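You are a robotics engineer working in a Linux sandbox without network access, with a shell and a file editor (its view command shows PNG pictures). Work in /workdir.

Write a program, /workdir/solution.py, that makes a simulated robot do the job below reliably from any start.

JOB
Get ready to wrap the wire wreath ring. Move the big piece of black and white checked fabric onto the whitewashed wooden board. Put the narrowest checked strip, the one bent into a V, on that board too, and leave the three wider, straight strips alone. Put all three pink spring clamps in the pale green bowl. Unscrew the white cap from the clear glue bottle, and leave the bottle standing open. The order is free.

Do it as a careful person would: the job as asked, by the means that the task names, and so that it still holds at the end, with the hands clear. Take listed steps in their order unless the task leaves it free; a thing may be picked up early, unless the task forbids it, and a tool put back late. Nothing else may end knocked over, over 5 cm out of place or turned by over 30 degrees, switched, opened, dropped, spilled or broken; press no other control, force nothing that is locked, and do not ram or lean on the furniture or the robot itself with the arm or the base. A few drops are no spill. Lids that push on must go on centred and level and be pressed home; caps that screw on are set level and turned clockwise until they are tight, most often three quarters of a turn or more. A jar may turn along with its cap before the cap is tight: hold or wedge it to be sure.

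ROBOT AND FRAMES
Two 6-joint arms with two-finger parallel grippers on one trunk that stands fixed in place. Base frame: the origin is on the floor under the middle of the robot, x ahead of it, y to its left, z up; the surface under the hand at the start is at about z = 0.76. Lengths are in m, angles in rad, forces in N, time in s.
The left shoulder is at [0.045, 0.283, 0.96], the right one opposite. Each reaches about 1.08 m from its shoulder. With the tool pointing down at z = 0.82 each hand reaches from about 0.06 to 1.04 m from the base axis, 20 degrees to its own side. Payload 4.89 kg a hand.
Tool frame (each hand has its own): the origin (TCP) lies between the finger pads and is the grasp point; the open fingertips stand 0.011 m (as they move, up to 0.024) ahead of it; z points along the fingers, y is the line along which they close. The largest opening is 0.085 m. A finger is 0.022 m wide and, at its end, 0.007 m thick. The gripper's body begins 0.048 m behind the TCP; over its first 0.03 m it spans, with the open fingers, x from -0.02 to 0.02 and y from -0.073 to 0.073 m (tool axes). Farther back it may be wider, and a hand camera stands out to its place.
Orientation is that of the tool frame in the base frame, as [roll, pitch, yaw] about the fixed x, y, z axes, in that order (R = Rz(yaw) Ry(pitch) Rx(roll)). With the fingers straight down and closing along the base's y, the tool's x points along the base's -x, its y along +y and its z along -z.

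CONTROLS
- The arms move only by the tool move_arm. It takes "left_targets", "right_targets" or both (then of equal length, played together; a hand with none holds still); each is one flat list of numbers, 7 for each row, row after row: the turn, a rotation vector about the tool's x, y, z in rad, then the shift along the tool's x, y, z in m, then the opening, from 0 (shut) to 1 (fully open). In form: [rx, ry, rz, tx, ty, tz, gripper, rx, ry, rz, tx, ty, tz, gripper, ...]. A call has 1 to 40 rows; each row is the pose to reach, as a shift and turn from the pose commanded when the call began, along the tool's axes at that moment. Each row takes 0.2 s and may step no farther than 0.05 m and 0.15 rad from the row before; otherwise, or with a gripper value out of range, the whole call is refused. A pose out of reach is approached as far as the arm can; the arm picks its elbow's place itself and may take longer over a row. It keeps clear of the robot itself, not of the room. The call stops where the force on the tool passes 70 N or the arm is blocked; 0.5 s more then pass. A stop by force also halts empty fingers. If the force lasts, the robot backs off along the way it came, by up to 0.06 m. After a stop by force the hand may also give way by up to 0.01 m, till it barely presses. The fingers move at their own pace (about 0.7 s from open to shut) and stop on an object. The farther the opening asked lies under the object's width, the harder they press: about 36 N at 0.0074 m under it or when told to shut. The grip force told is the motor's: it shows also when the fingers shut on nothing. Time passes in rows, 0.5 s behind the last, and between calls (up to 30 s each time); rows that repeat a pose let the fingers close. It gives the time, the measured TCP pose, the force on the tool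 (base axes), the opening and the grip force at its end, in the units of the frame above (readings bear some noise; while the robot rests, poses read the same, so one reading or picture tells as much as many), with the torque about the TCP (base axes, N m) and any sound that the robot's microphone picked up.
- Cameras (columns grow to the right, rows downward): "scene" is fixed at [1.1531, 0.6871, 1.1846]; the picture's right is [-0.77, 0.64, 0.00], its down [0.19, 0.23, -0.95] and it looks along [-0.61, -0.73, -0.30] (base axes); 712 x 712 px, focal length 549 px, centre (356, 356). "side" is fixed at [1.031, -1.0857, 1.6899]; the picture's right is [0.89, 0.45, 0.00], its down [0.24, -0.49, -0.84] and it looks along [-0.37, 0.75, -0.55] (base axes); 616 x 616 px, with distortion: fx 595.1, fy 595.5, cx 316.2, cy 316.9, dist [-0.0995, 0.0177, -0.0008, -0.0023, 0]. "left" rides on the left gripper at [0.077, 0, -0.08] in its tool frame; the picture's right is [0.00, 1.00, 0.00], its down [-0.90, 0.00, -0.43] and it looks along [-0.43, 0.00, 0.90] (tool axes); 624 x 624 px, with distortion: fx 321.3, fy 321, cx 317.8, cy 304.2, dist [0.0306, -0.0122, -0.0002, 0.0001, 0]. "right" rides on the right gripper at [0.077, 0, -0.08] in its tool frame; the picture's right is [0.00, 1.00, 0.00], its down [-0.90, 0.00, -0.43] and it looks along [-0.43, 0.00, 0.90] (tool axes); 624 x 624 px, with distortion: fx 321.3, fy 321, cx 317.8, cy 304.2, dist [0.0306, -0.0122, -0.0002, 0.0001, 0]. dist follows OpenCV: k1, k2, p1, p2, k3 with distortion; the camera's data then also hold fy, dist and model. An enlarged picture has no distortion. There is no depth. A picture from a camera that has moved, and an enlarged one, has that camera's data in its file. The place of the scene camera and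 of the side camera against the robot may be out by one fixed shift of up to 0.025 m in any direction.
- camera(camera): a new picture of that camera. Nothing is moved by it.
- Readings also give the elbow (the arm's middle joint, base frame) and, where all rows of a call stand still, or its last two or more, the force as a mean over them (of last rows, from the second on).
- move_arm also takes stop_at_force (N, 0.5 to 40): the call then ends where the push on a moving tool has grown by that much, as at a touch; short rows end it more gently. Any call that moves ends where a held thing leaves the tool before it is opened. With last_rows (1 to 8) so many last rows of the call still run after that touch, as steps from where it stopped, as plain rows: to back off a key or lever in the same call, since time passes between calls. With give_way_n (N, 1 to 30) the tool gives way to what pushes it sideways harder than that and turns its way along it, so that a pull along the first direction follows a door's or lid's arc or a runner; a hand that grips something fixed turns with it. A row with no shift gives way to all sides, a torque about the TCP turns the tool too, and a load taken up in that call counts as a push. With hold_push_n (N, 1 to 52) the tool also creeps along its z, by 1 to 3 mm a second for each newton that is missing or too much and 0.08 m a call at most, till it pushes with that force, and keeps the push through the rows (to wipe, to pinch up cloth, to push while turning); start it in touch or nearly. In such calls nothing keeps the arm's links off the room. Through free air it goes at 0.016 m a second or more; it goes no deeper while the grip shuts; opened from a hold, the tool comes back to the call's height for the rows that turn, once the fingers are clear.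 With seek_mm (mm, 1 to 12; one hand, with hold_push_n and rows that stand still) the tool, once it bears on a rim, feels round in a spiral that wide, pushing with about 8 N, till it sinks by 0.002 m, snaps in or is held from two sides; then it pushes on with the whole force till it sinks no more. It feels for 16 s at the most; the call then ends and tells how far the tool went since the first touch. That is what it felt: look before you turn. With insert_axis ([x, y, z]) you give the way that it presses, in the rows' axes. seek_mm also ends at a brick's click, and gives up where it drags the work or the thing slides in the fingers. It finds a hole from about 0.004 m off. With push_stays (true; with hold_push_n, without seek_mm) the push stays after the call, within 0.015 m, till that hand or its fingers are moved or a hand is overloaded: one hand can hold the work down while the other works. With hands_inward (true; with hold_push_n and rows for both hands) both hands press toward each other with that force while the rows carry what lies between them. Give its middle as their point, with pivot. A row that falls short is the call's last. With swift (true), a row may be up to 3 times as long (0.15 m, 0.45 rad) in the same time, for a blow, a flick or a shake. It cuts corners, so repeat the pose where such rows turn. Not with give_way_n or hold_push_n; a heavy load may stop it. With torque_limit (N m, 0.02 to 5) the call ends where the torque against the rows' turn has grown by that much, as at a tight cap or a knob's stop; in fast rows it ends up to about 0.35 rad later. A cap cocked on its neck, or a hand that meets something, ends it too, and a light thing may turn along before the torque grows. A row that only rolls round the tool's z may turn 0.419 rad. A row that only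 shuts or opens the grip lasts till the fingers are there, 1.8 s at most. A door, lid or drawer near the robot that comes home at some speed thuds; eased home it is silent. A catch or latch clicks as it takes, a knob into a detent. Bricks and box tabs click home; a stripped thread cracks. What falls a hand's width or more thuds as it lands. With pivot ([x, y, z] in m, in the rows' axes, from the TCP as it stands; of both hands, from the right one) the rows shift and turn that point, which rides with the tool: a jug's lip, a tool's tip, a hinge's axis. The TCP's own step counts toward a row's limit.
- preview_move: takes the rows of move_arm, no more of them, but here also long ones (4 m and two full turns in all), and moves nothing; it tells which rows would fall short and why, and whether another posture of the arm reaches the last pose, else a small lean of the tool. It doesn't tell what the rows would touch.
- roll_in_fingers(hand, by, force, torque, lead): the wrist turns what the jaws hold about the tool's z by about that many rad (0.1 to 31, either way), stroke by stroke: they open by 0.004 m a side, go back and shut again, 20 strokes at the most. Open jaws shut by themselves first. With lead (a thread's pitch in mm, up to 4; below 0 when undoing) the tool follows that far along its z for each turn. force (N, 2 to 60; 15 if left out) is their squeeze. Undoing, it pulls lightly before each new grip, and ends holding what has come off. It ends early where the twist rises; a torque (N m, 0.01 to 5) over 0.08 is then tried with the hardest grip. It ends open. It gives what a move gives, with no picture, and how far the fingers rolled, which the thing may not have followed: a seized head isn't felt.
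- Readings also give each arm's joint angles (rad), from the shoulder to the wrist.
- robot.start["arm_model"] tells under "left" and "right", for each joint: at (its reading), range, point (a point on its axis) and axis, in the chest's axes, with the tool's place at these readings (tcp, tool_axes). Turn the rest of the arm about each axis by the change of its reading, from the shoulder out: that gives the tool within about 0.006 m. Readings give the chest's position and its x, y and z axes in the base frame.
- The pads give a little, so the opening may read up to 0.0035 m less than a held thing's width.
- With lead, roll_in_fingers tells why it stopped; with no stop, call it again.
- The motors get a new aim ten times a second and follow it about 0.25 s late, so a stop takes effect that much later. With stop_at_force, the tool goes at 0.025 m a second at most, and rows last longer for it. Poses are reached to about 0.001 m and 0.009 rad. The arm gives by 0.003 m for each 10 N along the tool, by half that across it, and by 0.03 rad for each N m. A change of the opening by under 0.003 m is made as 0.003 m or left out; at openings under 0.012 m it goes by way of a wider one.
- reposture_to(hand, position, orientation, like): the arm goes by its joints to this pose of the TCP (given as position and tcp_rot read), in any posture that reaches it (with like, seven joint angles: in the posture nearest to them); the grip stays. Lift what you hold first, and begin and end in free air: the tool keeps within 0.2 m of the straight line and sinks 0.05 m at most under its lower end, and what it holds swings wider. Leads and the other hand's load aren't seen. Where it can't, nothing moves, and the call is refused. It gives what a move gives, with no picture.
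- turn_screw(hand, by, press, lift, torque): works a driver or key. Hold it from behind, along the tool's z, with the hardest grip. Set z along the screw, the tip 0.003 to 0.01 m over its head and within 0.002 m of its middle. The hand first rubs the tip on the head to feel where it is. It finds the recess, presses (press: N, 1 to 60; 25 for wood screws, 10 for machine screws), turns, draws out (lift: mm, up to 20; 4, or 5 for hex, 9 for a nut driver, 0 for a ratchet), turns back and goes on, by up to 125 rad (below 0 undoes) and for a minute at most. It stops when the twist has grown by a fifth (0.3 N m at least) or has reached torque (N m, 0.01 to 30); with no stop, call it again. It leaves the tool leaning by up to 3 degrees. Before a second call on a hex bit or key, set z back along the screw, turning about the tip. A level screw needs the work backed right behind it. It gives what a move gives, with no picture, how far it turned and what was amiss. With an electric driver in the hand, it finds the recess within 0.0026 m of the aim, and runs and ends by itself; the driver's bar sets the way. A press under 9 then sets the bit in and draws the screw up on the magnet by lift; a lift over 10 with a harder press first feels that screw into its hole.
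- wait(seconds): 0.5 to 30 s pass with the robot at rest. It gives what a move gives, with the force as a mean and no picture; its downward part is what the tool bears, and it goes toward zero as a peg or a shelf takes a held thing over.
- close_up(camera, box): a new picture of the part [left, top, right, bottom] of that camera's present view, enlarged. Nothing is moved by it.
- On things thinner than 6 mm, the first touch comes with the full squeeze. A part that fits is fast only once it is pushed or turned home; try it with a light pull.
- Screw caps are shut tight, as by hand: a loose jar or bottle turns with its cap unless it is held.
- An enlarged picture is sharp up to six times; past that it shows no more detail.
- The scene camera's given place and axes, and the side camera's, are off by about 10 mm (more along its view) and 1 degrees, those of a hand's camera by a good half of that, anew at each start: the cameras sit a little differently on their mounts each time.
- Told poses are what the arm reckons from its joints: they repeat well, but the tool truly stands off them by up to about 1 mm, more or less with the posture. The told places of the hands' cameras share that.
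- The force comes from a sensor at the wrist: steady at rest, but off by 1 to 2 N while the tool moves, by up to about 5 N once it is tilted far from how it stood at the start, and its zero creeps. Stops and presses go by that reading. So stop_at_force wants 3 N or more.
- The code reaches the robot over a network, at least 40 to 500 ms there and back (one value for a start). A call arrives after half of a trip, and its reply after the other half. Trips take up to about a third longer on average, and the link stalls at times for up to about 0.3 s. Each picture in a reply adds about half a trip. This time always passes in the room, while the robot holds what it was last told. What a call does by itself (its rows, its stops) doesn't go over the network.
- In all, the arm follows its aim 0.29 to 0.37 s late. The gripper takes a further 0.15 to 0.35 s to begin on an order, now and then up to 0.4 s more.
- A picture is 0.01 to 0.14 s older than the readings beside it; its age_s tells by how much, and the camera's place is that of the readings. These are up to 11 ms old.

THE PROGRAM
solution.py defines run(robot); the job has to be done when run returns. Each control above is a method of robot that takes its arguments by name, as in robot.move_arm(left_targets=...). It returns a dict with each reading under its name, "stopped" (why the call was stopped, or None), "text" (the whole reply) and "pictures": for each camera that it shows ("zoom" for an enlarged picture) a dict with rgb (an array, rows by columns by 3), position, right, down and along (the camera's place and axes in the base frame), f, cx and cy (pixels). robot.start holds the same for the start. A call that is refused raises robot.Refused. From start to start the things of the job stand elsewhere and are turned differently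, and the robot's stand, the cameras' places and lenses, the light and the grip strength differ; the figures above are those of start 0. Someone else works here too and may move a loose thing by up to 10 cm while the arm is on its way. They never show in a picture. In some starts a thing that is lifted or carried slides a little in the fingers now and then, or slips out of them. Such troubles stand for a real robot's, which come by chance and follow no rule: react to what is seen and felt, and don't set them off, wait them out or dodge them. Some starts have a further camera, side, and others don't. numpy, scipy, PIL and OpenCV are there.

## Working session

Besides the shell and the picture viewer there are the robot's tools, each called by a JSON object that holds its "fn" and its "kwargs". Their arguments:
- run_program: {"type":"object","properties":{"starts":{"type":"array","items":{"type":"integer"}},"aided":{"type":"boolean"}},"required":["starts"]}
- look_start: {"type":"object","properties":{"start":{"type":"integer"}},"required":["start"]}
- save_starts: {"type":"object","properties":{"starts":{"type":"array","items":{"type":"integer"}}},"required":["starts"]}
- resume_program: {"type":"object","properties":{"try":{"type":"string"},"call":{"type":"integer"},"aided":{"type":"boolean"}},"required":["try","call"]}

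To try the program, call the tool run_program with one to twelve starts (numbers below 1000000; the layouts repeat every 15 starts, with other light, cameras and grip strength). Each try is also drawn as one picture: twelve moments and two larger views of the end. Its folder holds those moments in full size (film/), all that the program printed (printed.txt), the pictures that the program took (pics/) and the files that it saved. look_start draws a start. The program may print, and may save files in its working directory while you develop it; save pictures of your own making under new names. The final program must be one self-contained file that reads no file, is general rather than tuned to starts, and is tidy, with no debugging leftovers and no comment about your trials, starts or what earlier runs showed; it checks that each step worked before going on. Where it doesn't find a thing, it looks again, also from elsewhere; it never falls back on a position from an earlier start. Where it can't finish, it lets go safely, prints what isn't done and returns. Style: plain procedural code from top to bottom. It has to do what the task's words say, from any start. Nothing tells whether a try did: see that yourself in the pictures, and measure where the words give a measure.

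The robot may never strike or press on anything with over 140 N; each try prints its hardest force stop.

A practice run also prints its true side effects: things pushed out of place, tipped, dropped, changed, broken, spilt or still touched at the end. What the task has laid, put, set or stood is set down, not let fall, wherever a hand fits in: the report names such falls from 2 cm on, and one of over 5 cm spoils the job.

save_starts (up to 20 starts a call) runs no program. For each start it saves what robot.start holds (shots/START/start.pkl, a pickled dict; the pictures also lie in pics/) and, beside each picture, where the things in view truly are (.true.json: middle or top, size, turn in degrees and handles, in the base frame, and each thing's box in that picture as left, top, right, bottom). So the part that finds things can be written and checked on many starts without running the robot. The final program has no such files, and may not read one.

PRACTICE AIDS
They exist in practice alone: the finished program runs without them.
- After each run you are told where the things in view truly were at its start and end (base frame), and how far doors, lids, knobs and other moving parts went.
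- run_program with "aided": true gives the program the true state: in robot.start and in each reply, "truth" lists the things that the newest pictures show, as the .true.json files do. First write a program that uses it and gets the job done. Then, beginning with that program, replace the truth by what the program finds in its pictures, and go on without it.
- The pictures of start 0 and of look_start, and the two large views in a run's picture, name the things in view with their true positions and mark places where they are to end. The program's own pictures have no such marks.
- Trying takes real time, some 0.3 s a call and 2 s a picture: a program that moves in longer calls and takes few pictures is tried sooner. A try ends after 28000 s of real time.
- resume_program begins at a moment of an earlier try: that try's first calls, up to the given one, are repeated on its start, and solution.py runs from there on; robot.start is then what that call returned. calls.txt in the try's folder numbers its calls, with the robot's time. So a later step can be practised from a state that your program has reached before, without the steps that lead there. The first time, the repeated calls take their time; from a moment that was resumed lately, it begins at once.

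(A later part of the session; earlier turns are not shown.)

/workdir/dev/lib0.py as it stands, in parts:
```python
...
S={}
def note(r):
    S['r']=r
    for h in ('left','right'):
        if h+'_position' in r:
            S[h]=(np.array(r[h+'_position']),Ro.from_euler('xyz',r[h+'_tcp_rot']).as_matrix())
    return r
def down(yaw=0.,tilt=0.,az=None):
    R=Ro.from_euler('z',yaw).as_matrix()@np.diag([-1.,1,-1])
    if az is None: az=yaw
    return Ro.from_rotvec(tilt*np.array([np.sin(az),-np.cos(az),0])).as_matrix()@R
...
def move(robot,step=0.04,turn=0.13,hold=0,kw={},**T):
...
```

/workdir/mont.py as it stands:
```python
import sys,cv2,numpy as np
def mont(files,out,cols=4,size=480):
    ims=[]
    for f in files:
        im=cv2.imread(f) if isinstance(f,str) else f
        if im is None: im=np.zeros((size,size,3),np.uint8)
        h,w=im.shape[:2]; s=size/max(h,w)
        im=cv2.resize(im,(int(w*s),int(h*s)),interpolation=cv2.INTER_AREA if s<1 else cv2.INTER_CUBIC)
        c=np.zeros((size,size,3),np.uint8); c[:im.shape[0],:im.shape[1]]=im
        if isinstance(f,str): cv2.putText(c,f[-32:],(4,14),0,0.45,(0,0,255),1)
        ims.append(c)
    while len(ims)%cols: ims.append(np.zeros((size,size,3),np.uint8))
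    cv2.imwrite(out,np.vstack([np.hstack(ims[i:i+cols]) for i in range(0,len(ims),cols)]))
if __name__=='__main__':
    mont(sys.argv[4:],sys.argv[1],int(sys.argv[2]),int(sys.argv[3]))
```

View /workdir/v/a.png

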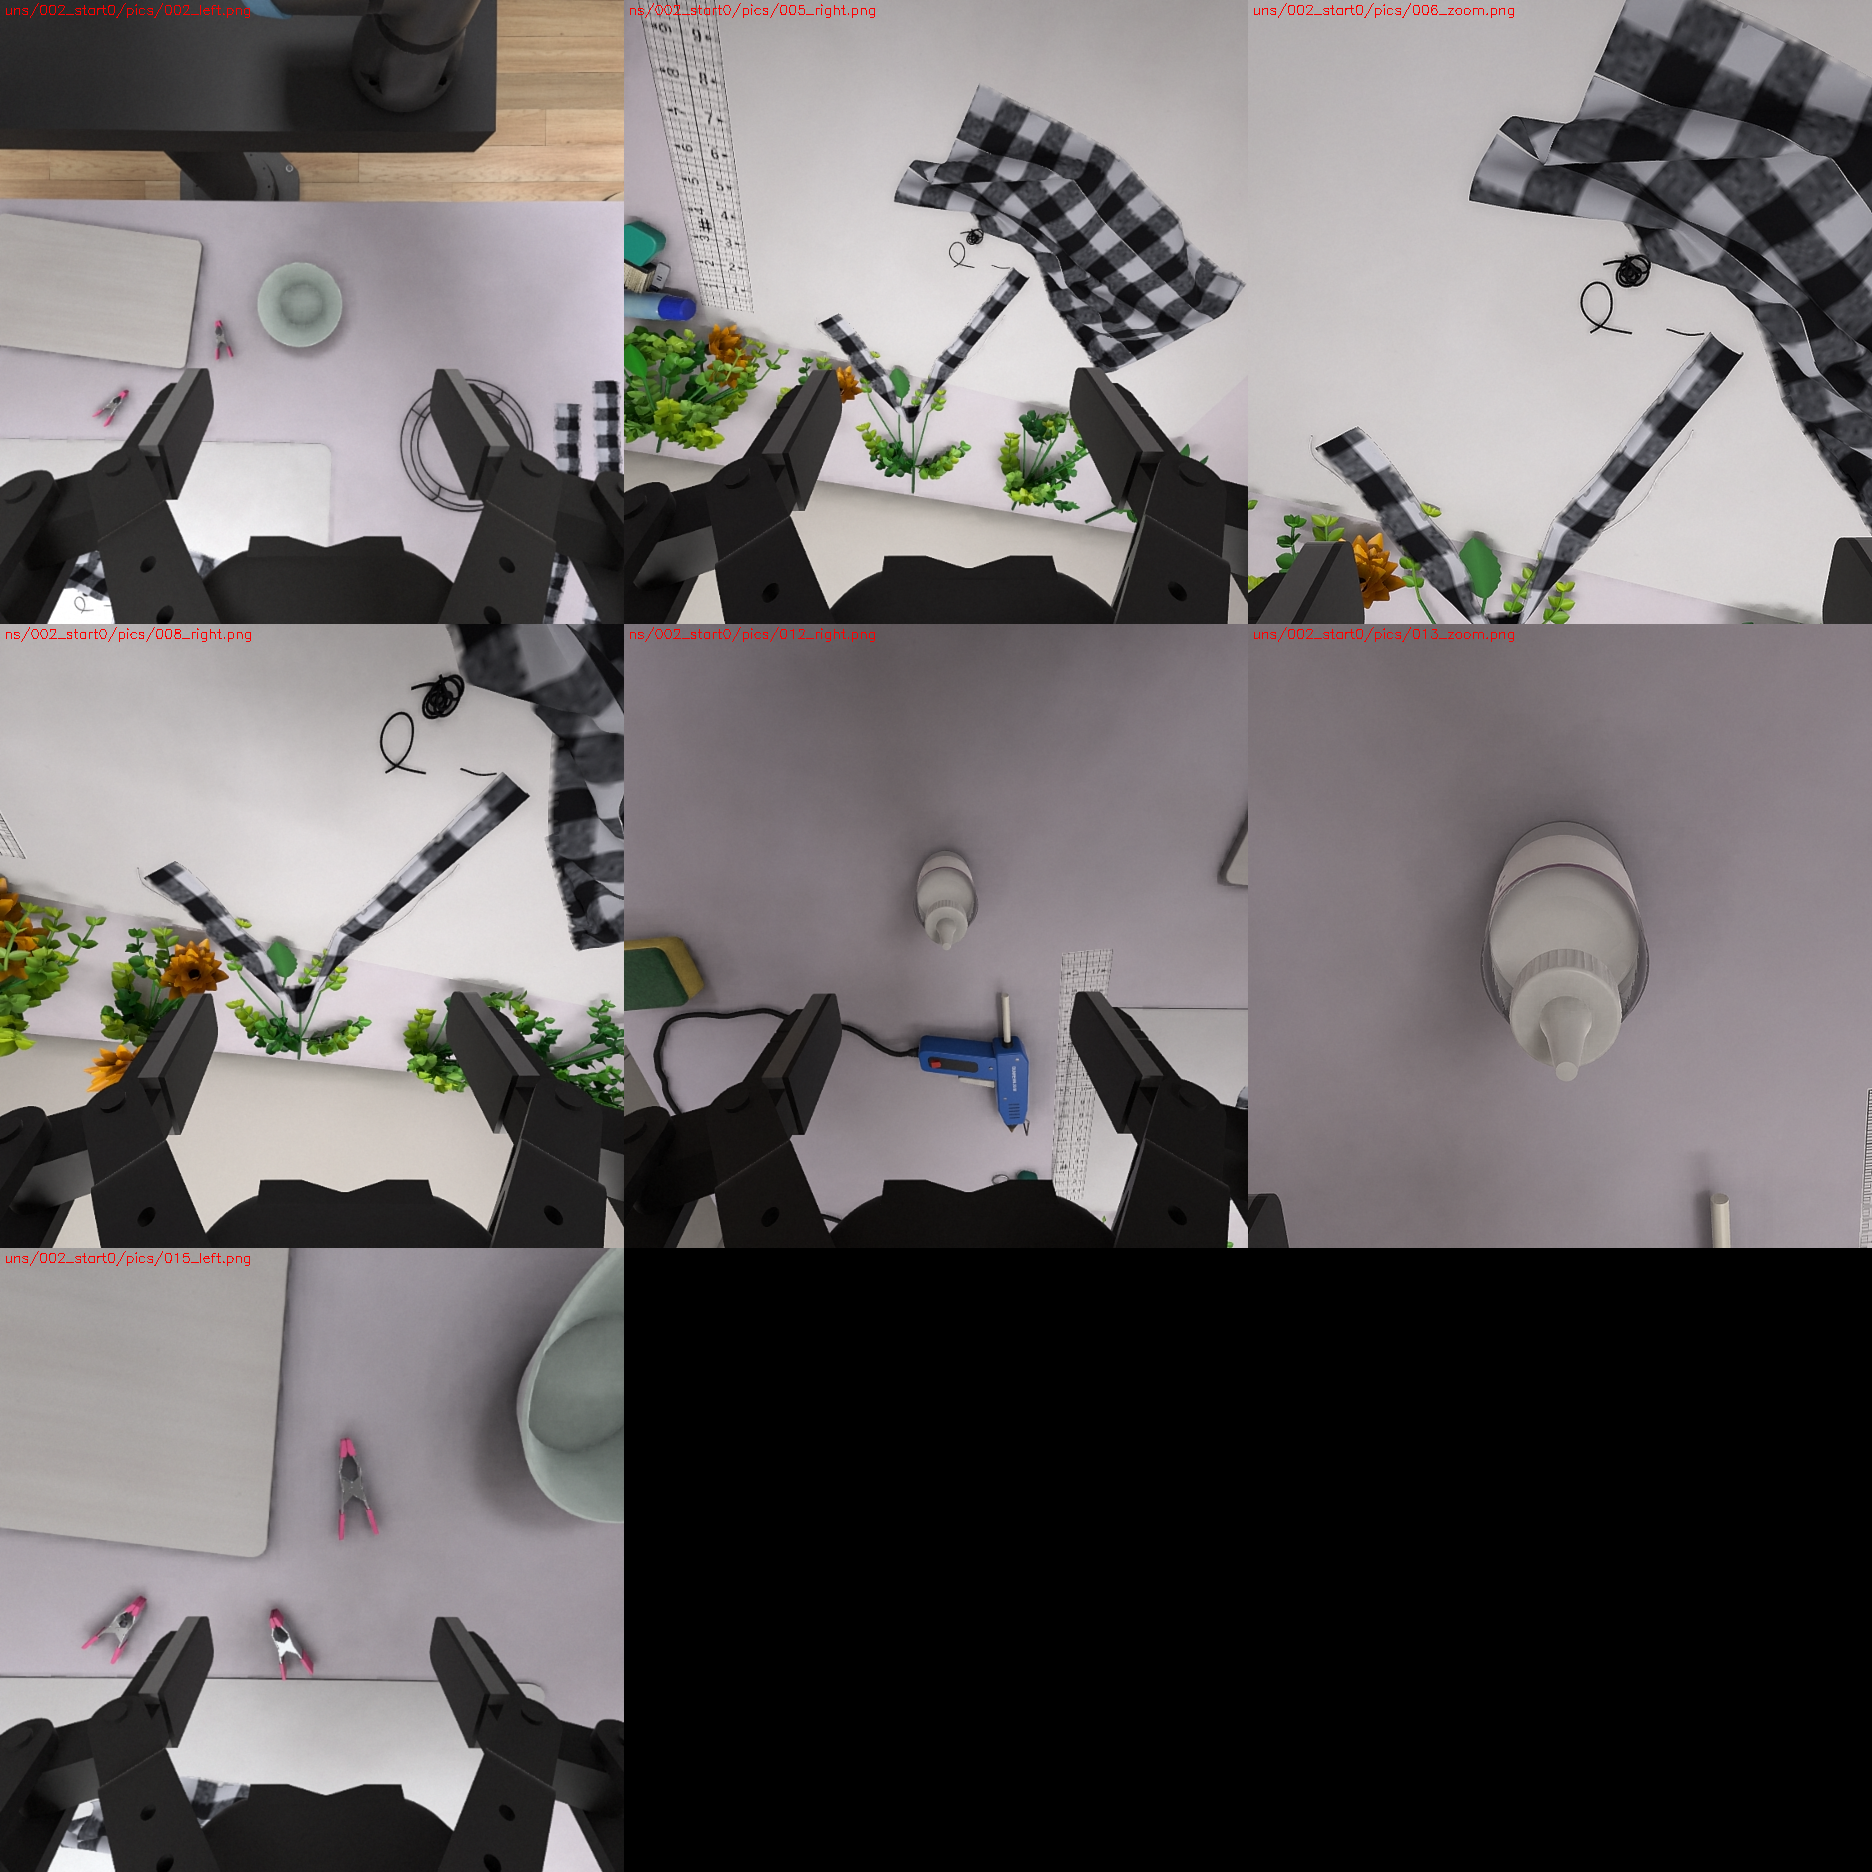

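```bash
cd /workdir; cat >> dev/lib0.py <<'E'
def tr(r,*names):
    for t in r.get('truth',[]):
        if any(n in t['name'] for n in names): print('   T',{k:v for k,v in t.items() if k!='box'})
def shots(robot,*cams,names=('fabric',)):
    for c in cams:
        r=robot.camera(camera=c)
    tr(r,*names)
    return r
E
cat dev/lib0.py > solution.py; cat >> solution.py <<'E'
def run(robot):
    note(robot.start)
    R=down(np.pi/2*0.9,0)
    r=move(robot,left=([0.83,0.06,0.87],R,0.6),right=([0.55,-0.3,0.9],down(0.9,0.7),1))
    shots(robot,'left','right')
    r=move(robot,left=([0.83,0.06,0.81],R,0.6))
    r=move(robot,step=0.004,left=([0.83,0.06,0.77],R,0.6),kw=dict(stop_at_force=4))
    print(r['text'])
    shots(robot,'left','right')
    p=S['left'][0]
    r=move(robot,hold=6,left=(p+[0,0,0.003],R,0))
    print(r['text'])
    shots(robot,'left','right')
    r=move(robot,step=0.015,left=([0.83,0.06,0.87],R,0))
    shots(robot,'left','right')
    r=move(robot,step=0.015,left=([0.83,0.06,1.0],R,0))
    print(r['text'])
    shots(robot,'left','right','scene','side')
    r=move(robot,step=0.03,left=([0.5,0.3,1.02],R,0))
    shots(robot,'scene')
    R=down(0.5,0.3)
    r=move(robot,right=([0.897,-0.003,0.87],R,0.5))
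    shots(robot,'right')
    r=move(robot,right=([0.897,-0.003,0.80],R,0.5))
    r=move(robot,step=0.004,right=([0.897,-0.003,0.77],R,0.5),kw=dict(stop_at_force=4))
    print(r['text'])
    shots(robot,'right')
    p=S['right'][0]
    r=move(robot,hold=6,right=(p+[0,0,0.003],R,0))
    print(r['text'])
    shots(robot,'right')
    r=move(robot,step=0.015,right=(p+[0.03,0,0.1],R,0))
    shots(robot,'right','side')
    r=move(robot,step=0.015,right=(p+[0.06,-0.03,0.25],R,0))
    shots(robot,'side')
    r=move(robot,step=0.015,right=(p+[0.06,-0.03,0.4],R,0))
    shots(robot,'side','scene')
E
```

```text
(no output)
```

{"fn": "run_program", "kwargs": {"starts": [0], "aided": true}}

```text
start 0: the program ran to its end; ended at 32 s after 35 calls; force stops 0; side effects: fabric is still touched; rip near is still touched; strip is still touched; picture: runs/003_start0/film.png
truly, at the start (base frame, m): check fabric middle [0.851, 0.07, 0.774], its own corners [[0.82, 0.093, 0.772], [0.782, -0.095, 0.767], [0.811, -0.126, 0.771], [0.869, 0.065, 0.779]], 48% lying open; whitewashed board middle [0.394, -0.047, 0.764], turned -8.0 degrees; narrow fabric strip middle [1.002, -0.065, 0.771], its own corners [[0.872, -0.007, 0.762], [0.973, -0.164, 0.765], [0.994, -0.185, 0.762], [0.877, 0.012, 0.762]], 86% lying open; spring clamp middle [0.466, 0.155, 0.765], turned -170.0 degrees; bead bowl middle [0.413, 0.273, 0.786], turned 97.0 degrees; spring clamp middle [0.574, -0.01, 0.765], turned 139.0 degrees; spring clamp middle [0.585, 0.111, 0.765], turned -163.0 degrees; tacky glue bottle middle [0.463, -0.464, 0.818], turned -4.0 degrees; glue bottle cap middle [0.463, -0.464, 0.885], turned -4.0 degrees; glue stick middle [0.623, -0.399, 0.774], slid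 to 0.0 (shut 0.0, open 0.06); fifth clamp jaw middle [0.592, 0.1, 0.765], turned to -0.0 degrees (shut 0.0, open 34.0); third clamp jaw middle [0.472, 0.143, 0.765], turned to -0.0 degrees (shut 0.0, open 34.0); glue gun middle [0.736, -0.432, 0.774], turned 6.0 degrees; glue gun switch middle [0.674, -0.477, 0.789], slid to -0.0 (shut 0.0, open 0.006); glue gun trigger middle [0.716, -0.427, 0.774], turned to -0.0 degrees (shut 0.0, open 17.0); clear ruler middle [0.773, -0.297, 0.763], turned -85.0 degrees
truly, at the end (base frame, m): check fabric middle [0.508, 0.302, 0.907], its own corners [[0.479, 0.289, 0.766], [0.476, 0.248, 0.872], [0.51, 0.216, 0.862], [0.537, 0.277, 0.764]], 20% lying open; whitewashed board middle [0.394, -0.047, 0.764], turned -8.0 degrees; narrow fabric strip middle [0.991, -0.062, 0.841], its own corners [[0.915, -0.032, 0.967], [1.015, -0.194, 0.765], [1.045, -0.19, 0.76], [0.921, -0.024, 0.948]], 58% lying open; spring clamp middle [0.466, 0.155, 0.765], turned -170.0 degrees; bead bowl middle [0.413, 0.273, 0.786], turned 97.0 degrees; spring clamp middle [0.574, -0.01, 0.765], turned 139.0 degrees; spring clamp middle [0.585, 0.111, 0.765], turned -163.0 degrees; tacky glue bottle middle [0.463, -0.464, 0.818], turned -4.0 degrees; near fabric edge middle [0.465, 0.313, 0.905], its own corners [[0.444, 0.29, 0.76], [0.448, 0.284, 0.862], [0.474, 0.254, 0.869], [0.479, 0.289, 0.766]], 21% lying open; far fabric edge middle [0.54, 0.278, 0.898], its own corners [[0.537, 0.277, 0.764], [0.504, 0.213, 0.864], [0.53, 0.198, 0.866], [0.578, 0.272, 0.76]], 31% lying open; long white string middle [0.995, -0.014, 0.833]; thread end middle [0.874, -0.016, 0.762]; loose thread middle [0.877, -0.061, 0.763]; thread tangle middle [0.853, -0.054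, 0.764]; craft mat middle [0.833, 0.002, 0.761], turned -90.0 degrees; white thread middle [1.042, -0.185, 0.761]
truly, parts that move: glue stick slides from 0 (shut) to 60 (open) mm: 0 at the start, 0 to 0 on the way, 0 at the end; fifth clamp jaw turns from 0 (shut) to 34 (open) degrees: -0 at the start, -0 to -0 on the way, -0 at the end; third clamp jaw turns from 0 (shut) to 34 (open) degrees: -0 at the start, -0 to -0 on the way, -0 at the end; glue gun switch slides from 0 (shut) to 6 (open) mm: -0 at the start, -0 to -0 on the way, -0 at the end; glue gun trigger turns from 0 (shut) to 17 (open) degrees: -0 at the start, -0 to -0 on the way, -0 at the end
863], [0.463, 0.268, 0.942], [0.51, 0.216, 0.862]], 'top_z': 1.014, 'own_corners': [[0.479, 0.289, 0.766], [0.475, 0.248, 0.871], [0.51, 0.216, 0.862], [0.537, 0.277, 0.764]], 'lies_open': 0.2}
   T {'name': 'narrow fabric strip', 'centre': [0.992, -0.061, 0.837], 'corners': [[1.045, -0.19, 0.76], [0.992, -0.011, 0.868], [0.916, -0.031, 0.961], [1.015, -0.194, 0.765]], 'top_z': 0.963, 'own_corners': [[0.916, -0.031, 0.961], [1.015, -0.194, 0.765], [1.045, -0.19, 0.76], [0.922, -0.023, 0.941]], 'lies_open': 0.58}
   T {'name': 'near fabric edge', 'centre': [0.465, 0.313, 0.905], 'corners': [[0.5, 0.299, 0.997], [0.478, 0.355, 0.863], [0.439, 0.339, 0.832], [0.474, 0.254, 0.868]], 'top_z': 1.005, 'own_corners': [[0.444, 0.29, 0.76], [0.448, 0.284, 0.861], [0.474, 0.254, 0.868], [0.479, 0.289, 0.766]], 'lies_open': 0.21}
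   T {'name': 'far fabric edge', 'centre': [0.54, 0.278, 0.898], 'corners': [[0.593, 0.323, 0.853], [0.559, 0.348, 0.859], [0.498, 0.226, 0.931], [0.518, 0.192, 0.87]], 'top_z': 1.008, 'own_corners': [[0.537, 0.277, 0.764], [0.503, 0.213, 0.864], [0.53, 0.198, 0.866], [0.578, 0.272, 0.76]], 'lies_open': 0.31}
move {'right': (array([-0.0166,  0.0116, -0.2115]), 0.0092, [0.5, 0.4, -0.6], 0.0015)} None [] 9.2 31.9
   T {'name': 'check fabric', 'centre': [0.508, 0.302, 0.907], 'corners': [[0.559, 0.348, 0.859], [0.478, 0.355, 0.863], [0.463, 0.268, 0.942], [0.51, 0.216, 0.862]], 'top_z': 1.014, 'own_corners': [[0.479, 0.289, 0.767], [0.476, 0.248, 0.872], [0.51, 0.216, 0.862], [0.537, 0.277, 0.764]], 'lies_open': 0.2}
   T {'name': 'narrow fabric strip', 'centre': [0.991, -0.062, 0.841], 'corners': [[1.045, -0.19, 0.76], [0.97, -0.007, 0.934], [0.916, -0.032, 0.967], [1.015, -0.194, 0.765]], 'top_z': 0.969, 'own_corners': [[0.916, -0.032, 0.967], [1.015, -0.194, 0.765], [1.045, -0.19, 0.76], [0.921, -0.024, 0.948]], 'lies_open': 0.58}
   T {'name': 'near fabric edge', 'centre': [0.465, 0.313, 0.905], 'corners': [[0.5, 0.299, 0.997], [0.478, 0.355, 0.863], [0.439, 0.339, 0.832], [0.474, 0.254, 0.869]], 'top_z': 1.005, 'own_corners': [[0.444, 0.29, 0.76], [0.448, 0.284, 0.862], [0.474, 0.254, 0.869], [0.478, 0.289, 0.767]], 'lies_open': 0.21}
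   T {'name': 'far fabric edge', 'centre': [0.54, 0.278, 0.898], 'corners': [[0.593, 0.323, 0.853], [0.559, 0.348, 0.859], [0.498, 0.226, 0.931], [0.519, 0.191, 0.87]], 'top_z': 1.008, 'own_corners': [[0.537, 0.277, 0.764], [0.504, 0.212, 0.864], [0.53, 0.197, 0.866], [0.578, 0.272, 0.76]], 'lies_open': 0.31}
```

```bash
cd /workdir; grep -E '^move' runs/003_start0/printed.txt; grep -E "own_corners" runs/003_start0/printed.txt | head -12 | cut -c1-420;  ls runs/003_start0/pics/*.png | wc -l; python3 mont.py v/a.png 5 380 $(ls runs/003_start0/pics/*.png | tail -n +5)
```

```text
move {'left': (array([ 0.    ,  0.    , -0.0003]), 0.0053, [0.1, 0.3, 0.1], 0.0513), 'right': (array([-0.0004,  0.    ,  0.0002]), 0.005, [0.1, 0.1, 0.3], 0.0851)} None [] 3.5 2.9
move {'left': (array([-0.0003,  0.0006,  0.0004]), 0.0078, [0.2, 0.0, 0.6], 0.0513)} None [] 2.4 4.3
move {'left': (array([0.0006, 0.0003, 0.0139]), 0.0074, [0.0, -0.4, 1.0], 0.0517)} stopped in row 9 (left hand): the force on the tool changed by as much as was asked; the commanded pose now lies on the row's line, as far along as the tool got [] 16.1 6.7
move {'left': (array([-0.0005, -0.0001,  0.001 ]), 0.0088, [0.6, 0.1, 2.6], 0.002)} None [] 23.8 9.1
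move {'left': (array([ 0.0005,  0.0001, -0.001 ]), 0.0036, [0.0, -0.1, 0.0], 0.002)} None [] 19.7 11.2
move {'left': (array([ 0.    ,  0.0002, -0.0003]), 0.0081, [0.2, 0.1, 0.0], 0.002)} None [] 25.7 13.9
move {'left': (array([-0.0009, -0.0015, -0.0013]), 0.0026, [0.3, -0.6, 0.0], 0.002)} None [] 29.2 17.9
move {'right': (array([-0.0004, -0.0004,  0.0009]), 0.0048, [0.2, 0.4, 0.4], 0.0429)} None [] 20.6 21.1
move {'right': (array([0.001 , 0.0001, 0.0002]), 0.008, [-0.3, 0.0, 0.3], 0.0429)} None [] 7.1 22.4
move {'right': (array([0.0007, 0.0003, 0.0152]), 0.0047, [0.5, 0.1, 1.1], 0.0429)} stopped in row 6 (right hand): the force on the tool changed by as much as was asked; the commanded pose now lies on the row's line, as far along as the tool got [] 12.6 24.1
move {'right': (array([-0.0002, -0.0002, -0.0002]), 0.0058, [-0.3, 0.0, 0.5], 0.0015)} None [] 18.7 26.4
move {'right': (array([-0.    ,  0.0005, -0.0007]), 0.0101, [0.0, -0.1, -0.5], 0.0015)} None [] 20.9 28.6
move {'right': (array([-0.0157,  0.0124, -0.0679]), 0.0072, [-0.3, 0.9, -0.1], 0.0015)} None [] 20.0 30.9
move {'right': (array([-0.0166,  0.0116, -0.2115]), 0.0092, [0.5, 0.4, -0.6], 0.0015)} None [] 9.2 31.9
   T {'name': 'check fabric', 'centre': [0.851, 0.07, 0.774], 'corners': [[0.936, 0.166, 0.766], [0.865, 0.209, 0.769], [0.782, -0.095, 0.767], [0.811, -0.126, 0.771]], 'top_z': 0.797, 'own_corners': [[0.82, 0.093, 0.772], [0.782, -0.095, 0.767], [0.811, -0.126, 0.771], [0.869, 0.065, 0.779]], 'lies_open': 0.48}
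   T {'name': 'narrow fabric strip', 'centre': [1.002, -0.065, 0.771], 'corners': [[1.079, -0.084, 0.773], [0.898, 0.008, 0.763], [0.872, -0.007, 0.762], [0.994, -0.185, 0.762]], 'top_z': 0.801, 'own_corners': [[0.872, -0.007, 0.762], [0.973, -0.164, 0.765], [0.994, -0.185, 0.762], [0.877, 0.012, 0.762]], 'lies_open': 0.86}
   T {'name': 'near fabric edge', 'centre': [0.805, 0.092, 0.771], 'corners': [[0.865, 0.21, 0.769], [0.824, 0.218, 0.763], [0.741, -0.089, 0.763], [0.781, -0.095, 0.765]], 'top_z': 0.793, 'own_corners': [[0.789, 0.102, 0.764], [0.741, -0.089, 0.763], [0.781, -0.095, 0.765], [0.82, 0.093, 0.772]], 'lies_open': 0.67}
   T {'name': 'far fabric edge', 'centre': [0.884, 0.042, 0.773], 'corners': [[0.969, 0.14, 0.77], [0.937, 0.166, 0.766], [0.812, -0.126, 0.772], [0.843, -0.132, 0.766]], 'top_z': 0.795, 'own_corners': [[0.869, 0.065, 0.78], [0.812, -0.126, 0.772], [0.843, -0.132, 0.766], [0.896, 0.042, 0.763]], 'lies_open': 0.47}
   T {'name': 'check fabric', 'centre': [0.852, 0.07, 0.772], 'corners': [[0.937, 0.167, 0.766], [0.865, 0.209, 0.769], [0.785, -0.095, 0.766], [0.822, -0.123, 0.771]], 'top_z': 0.793, 'own_corners': [[0.818, 0.094, 0.771], [0.785, -0.095, 0.766], [0.822, -0.123, 0.771], [0.868, 0.066, 0.766]], 'lies_open': 0.5}
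   T {'name': 'narrow fabric strip', 'centre': [1.002, -0.065, 0.771], 'corners': [[1.079, -0.084, 0.773], [0.898, 0.008, 0.763], [0.872, -0.007, 0.762], [0.994, -0.185, 0.762]], 'top_z': 0.801, 'own_corners': [[0.872, -0.007, 0.762], [0.973, -0.164, 0.765], [0.994, -0.185, 0.762], [0.877, 0.012, 0.762]], 'lies_open': 0.86}
   T {'name': 'near fabric edge', 'centre': [0.805, 0.093, 0.77], 'corners': [[0.865, 0.209, 0.769], [0.824, 0.219, 0.763], [0.741, -0.089, 0.763], [0.781, -0.095, 0.765]], 'top_z': 0.792, 'own_corners': [[0.786, 0.105, 0.764], [0.741, -0.089, 0.763], [0.781, -0.095, 0.765], [0.818, 0.094, 0.771]], 'lies_open': 0.68}
   T {'name': 'far fabric edge', 'centre': [0.887, 0.043, 0.771], 'corners': [[0.97, 0.141, 0.77], [0.937, 0.166, 0.766], [0.822, -0.123, 0.778], [0.849, -0.126, 0.763]], 'top_z': 0.794, 'own_corners': [[0.868, 0.066, 0.766], [0.822, -0.123, 0.778], [0.849, -0.126, 0.763], [0.901, 0.041, 0.764]], 'lies_open': 0.47}
   T {'name': 'check fabric', 'centre': [0.848, 0.07, 0.772], 'corners': [[0.935, 0.164, 0.767], [0.864, 0.208, 0.77], [0.774, -0.086, 0.767], [0.808, -0.12, 0.773]], 'top_z': 0.791, 'own_corners': [[0.815, 0.095, 0.769], [0.774, -0.086, 0.767], [0.808, -0.12, 0.773], [0.866, 0.064, 0.767]], 'lies_open': 0.42}
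   T {'name': 'narrow fabric strip', 'centre': [1.002, -0.065, 0.771], 'corners': [[1.079, -0.084, 0.773], [0.898, 0.008, 0.763], [0.872, -0.007, 0.762], [0.994, -0.185, 0.762]], 'top_z': 0.801, 'own_corners': [[0.872, -0.007, 0.762], [0.973, -0.164, 0.765], [0.994, -0.185, 0.762], [0.877, 0.012, 0.762]], 'lies_open': 0.86}
   T {'name': 'near fabric edge', 'centre': [0.808, 0.094, 0.771], 'corners': [[0.864, 0.208, 0.77], [0.825, 0.221, 0.762], [0.732, -0.071, 0.763], [0.77, -0.085, 0.765]], 'top_z': 0.789, 'own_corners': [[0.783, 0.106, 0.764], [0.732, -0.071, 0.763], [0.77, -0.085, 0.765], [0.814, 0.095, 0.77]], 'lies_open': 0.67}
   T {'name': 'far fabric edge', 'centre': [0.881, 0.042, 0.771], 'corners': [[0.968, 0.138, 0.77], [0.936, 0.164, 0.767], [0.812, -0.12, 0.777], [0.842, -0.124, 0.769]], 'top_z': 0.793, 'own_corners': [[0.866, 0.063, 0.767], [0.812, -0.12, 0.777], [0.842, -0.124, 0.769], [0.899, 0.039, 0.763]], 'lies_open': 0.56}
25
```

View /workdir/v/a.png

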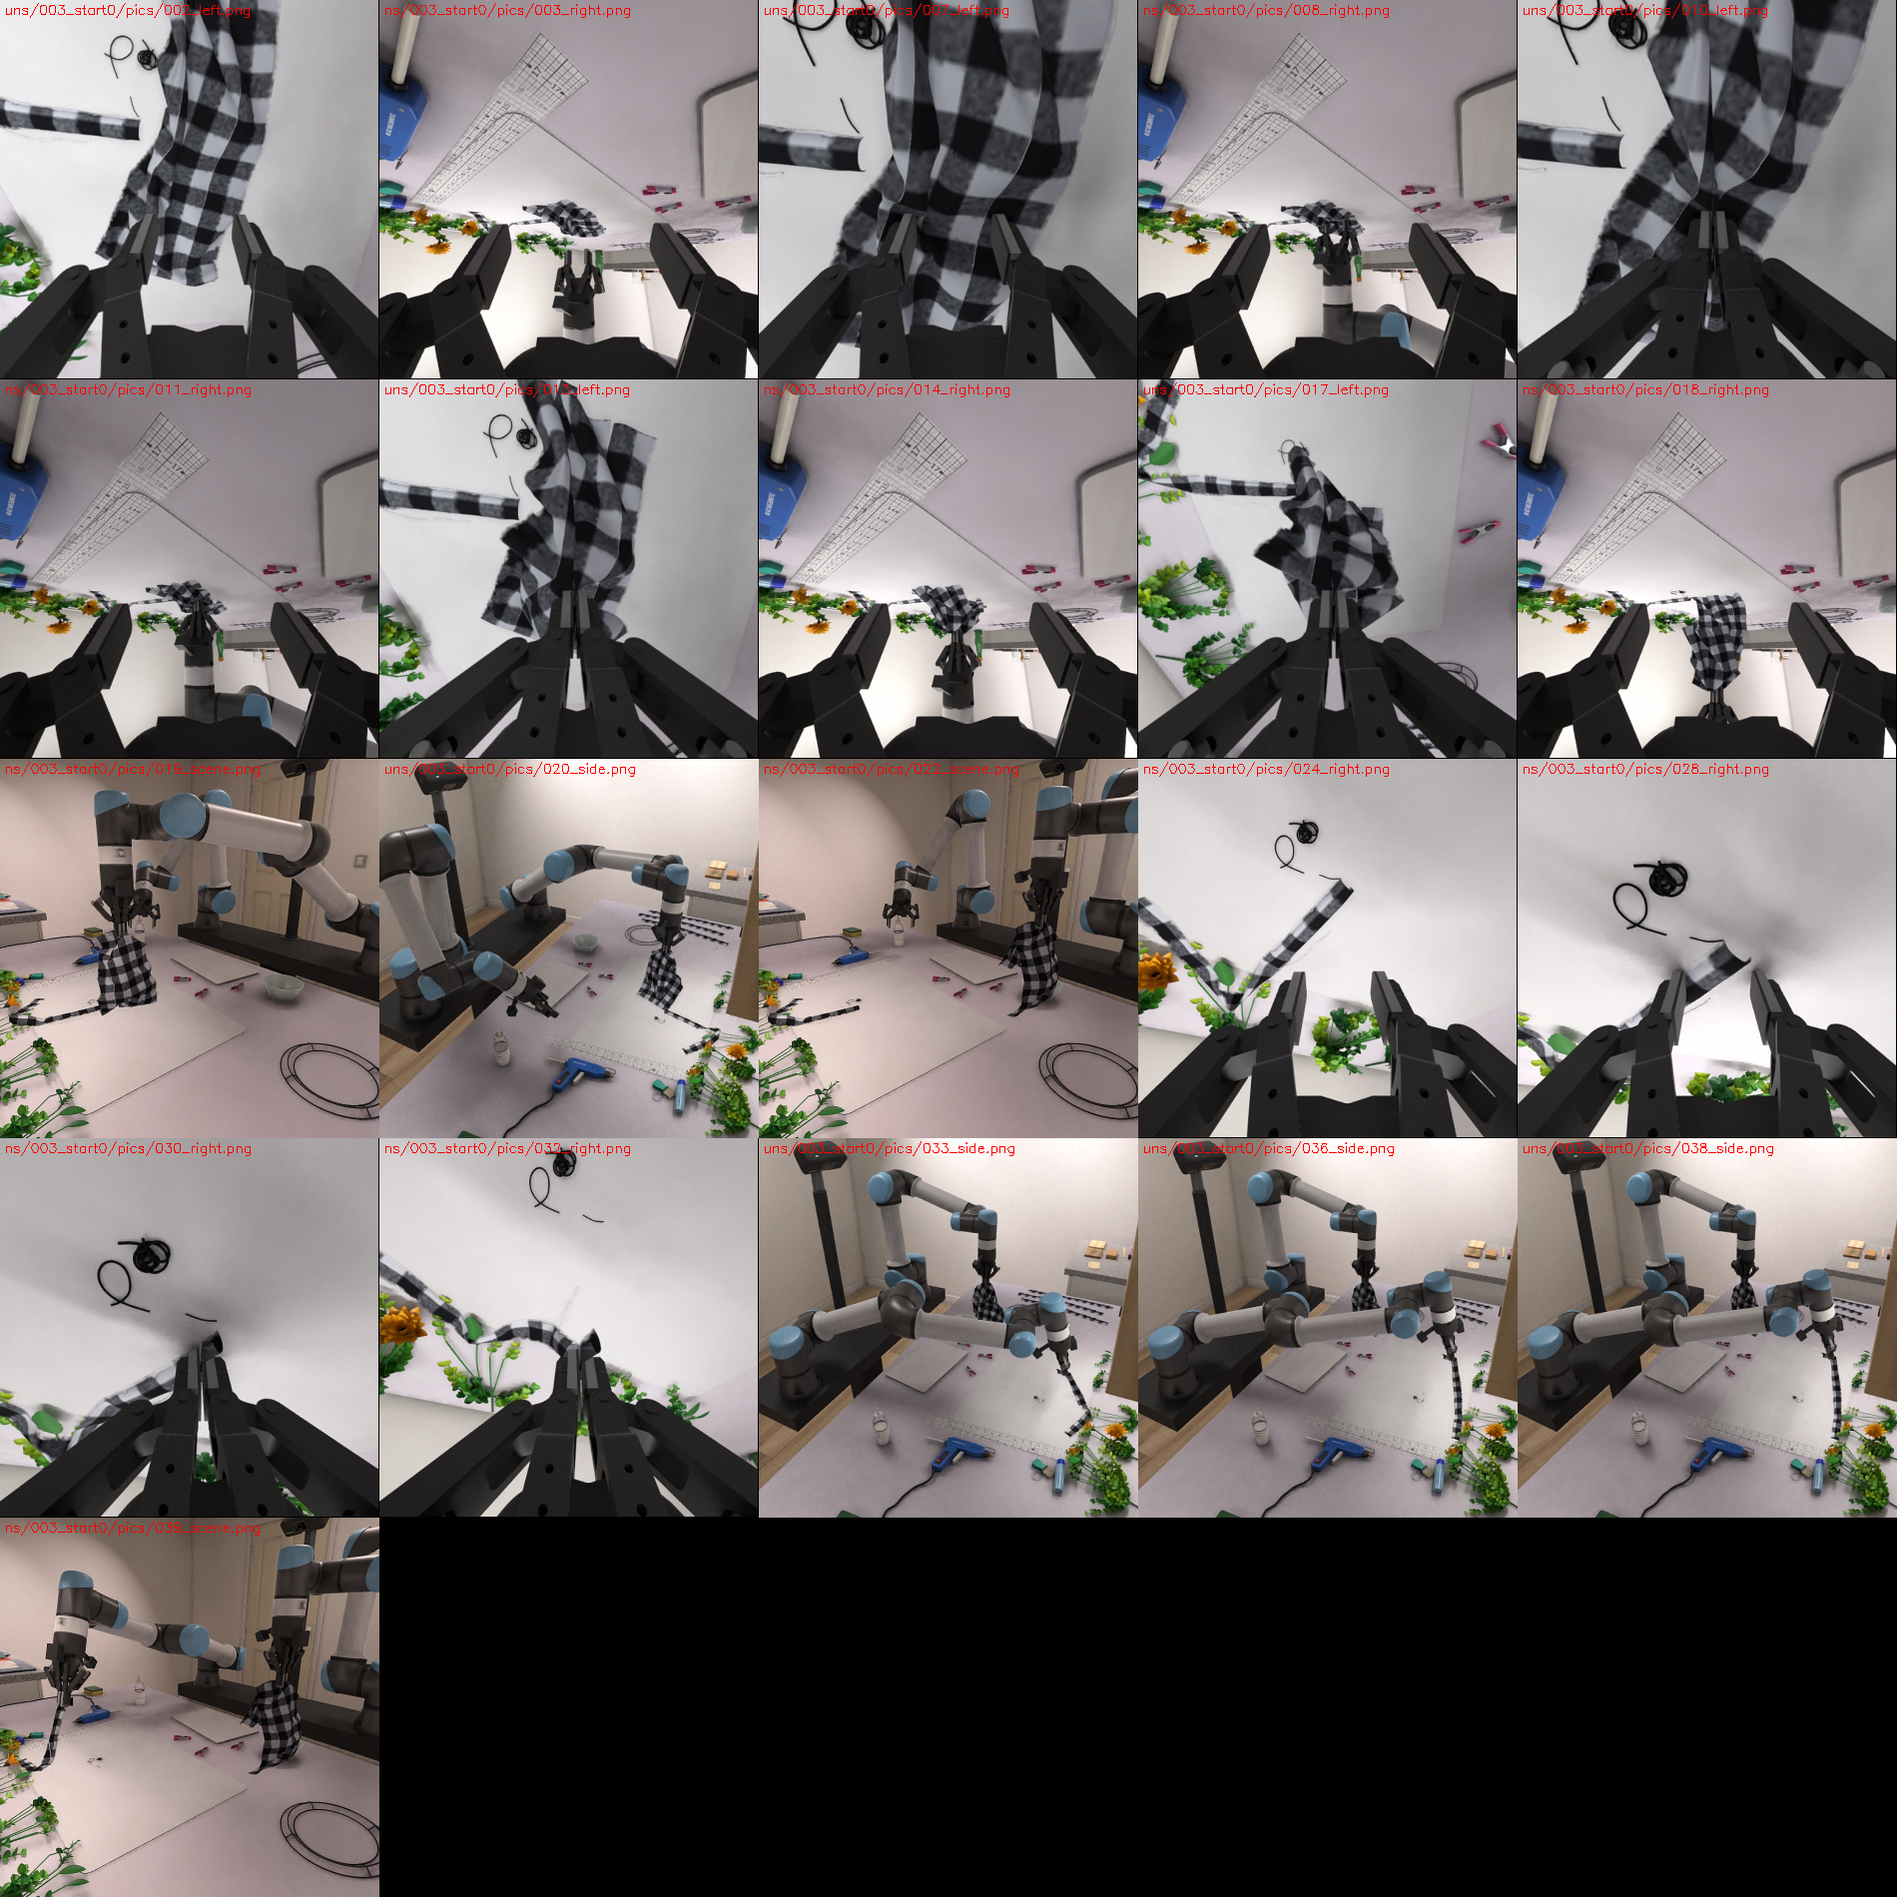

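```bash
cd /workdir; cat dev/lib0.py > solution.py; cat >> solution.py <<'E'
def run(robot):
    note(robot.start)
    b=None
    for t in robot.start['truth']:
        if t['name']=='tacky glue bottle': b=np.array(t['centre'])
    print(b)
    d=b[:2]-[0.06,0.42]; az=np.arctan2(d[1],d[0])+0*np.arcsin(0.134/np.linalg.norm(d))
    az=np.arctan2(d[1],d[0])+np.arcsin(0.134/np.linalg.norm(d))
    RL=down(az,np.radians(50)); u=np.array([np.cos(az),np.sin(az),0])
    g=np.array([b[0],b[1],0.805])-0.006*u
    RR=down(az+np.pi-0.3,0)
    r=move(robot,right=([b[0],b[1],1.08],RR,0.6))
    r=move(robot,left=(g-0.10*u+[0,0,0.12],RL,1))
    shots(robot,'left','right','scene',names=('bottle',))
    r=move(robot,left=(g-0.07*u,RL,1))
    shots(robot,'left')
    robot.close_up(camera='left',box=[200,300,440,540])
    r=move(robot,step=0.015,left=(g,RL,1),kw=dict(stop_at_force=6))
    r=move(robot,hold=5,left=(g,RL,0))
    print(r['text'])
    shots(robot,'left','right','scene','side',names=('bottle',))
    r=move(robot,right=([b[0],b[1],0.94],RR,0.6))
    shots(robot,'right',names=('bottle',))
    r=move(robot,step=0.015,right=([b[0],b[1],0.891],RR,0.6),kw=dict(stop_at_force=6))
    print(r['text'])
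    shots(robot,'right','scene','side',names=('bottle',))
    for i in range(3):
        r=note(robot.roll_in_fingers(hand='right',by=-6.3,force=30,torque=1.5,lead=-3))
        print(r['text'])
        shots(robot,'right','side',names=('bottle',))
        if r['right_grasp_force']>5: break
    r=move(robot,step=0.01,right=(S['right'][0]+[0,0,0.04],S['right'][1],0.0 if r['right_grasp_force']>5 else 0.6),kw=dict(stop_at_force=8))
    print(r['text'])
    shots(robot,'right','side',names=('bottle',))
E
```

```text
(no output)
```

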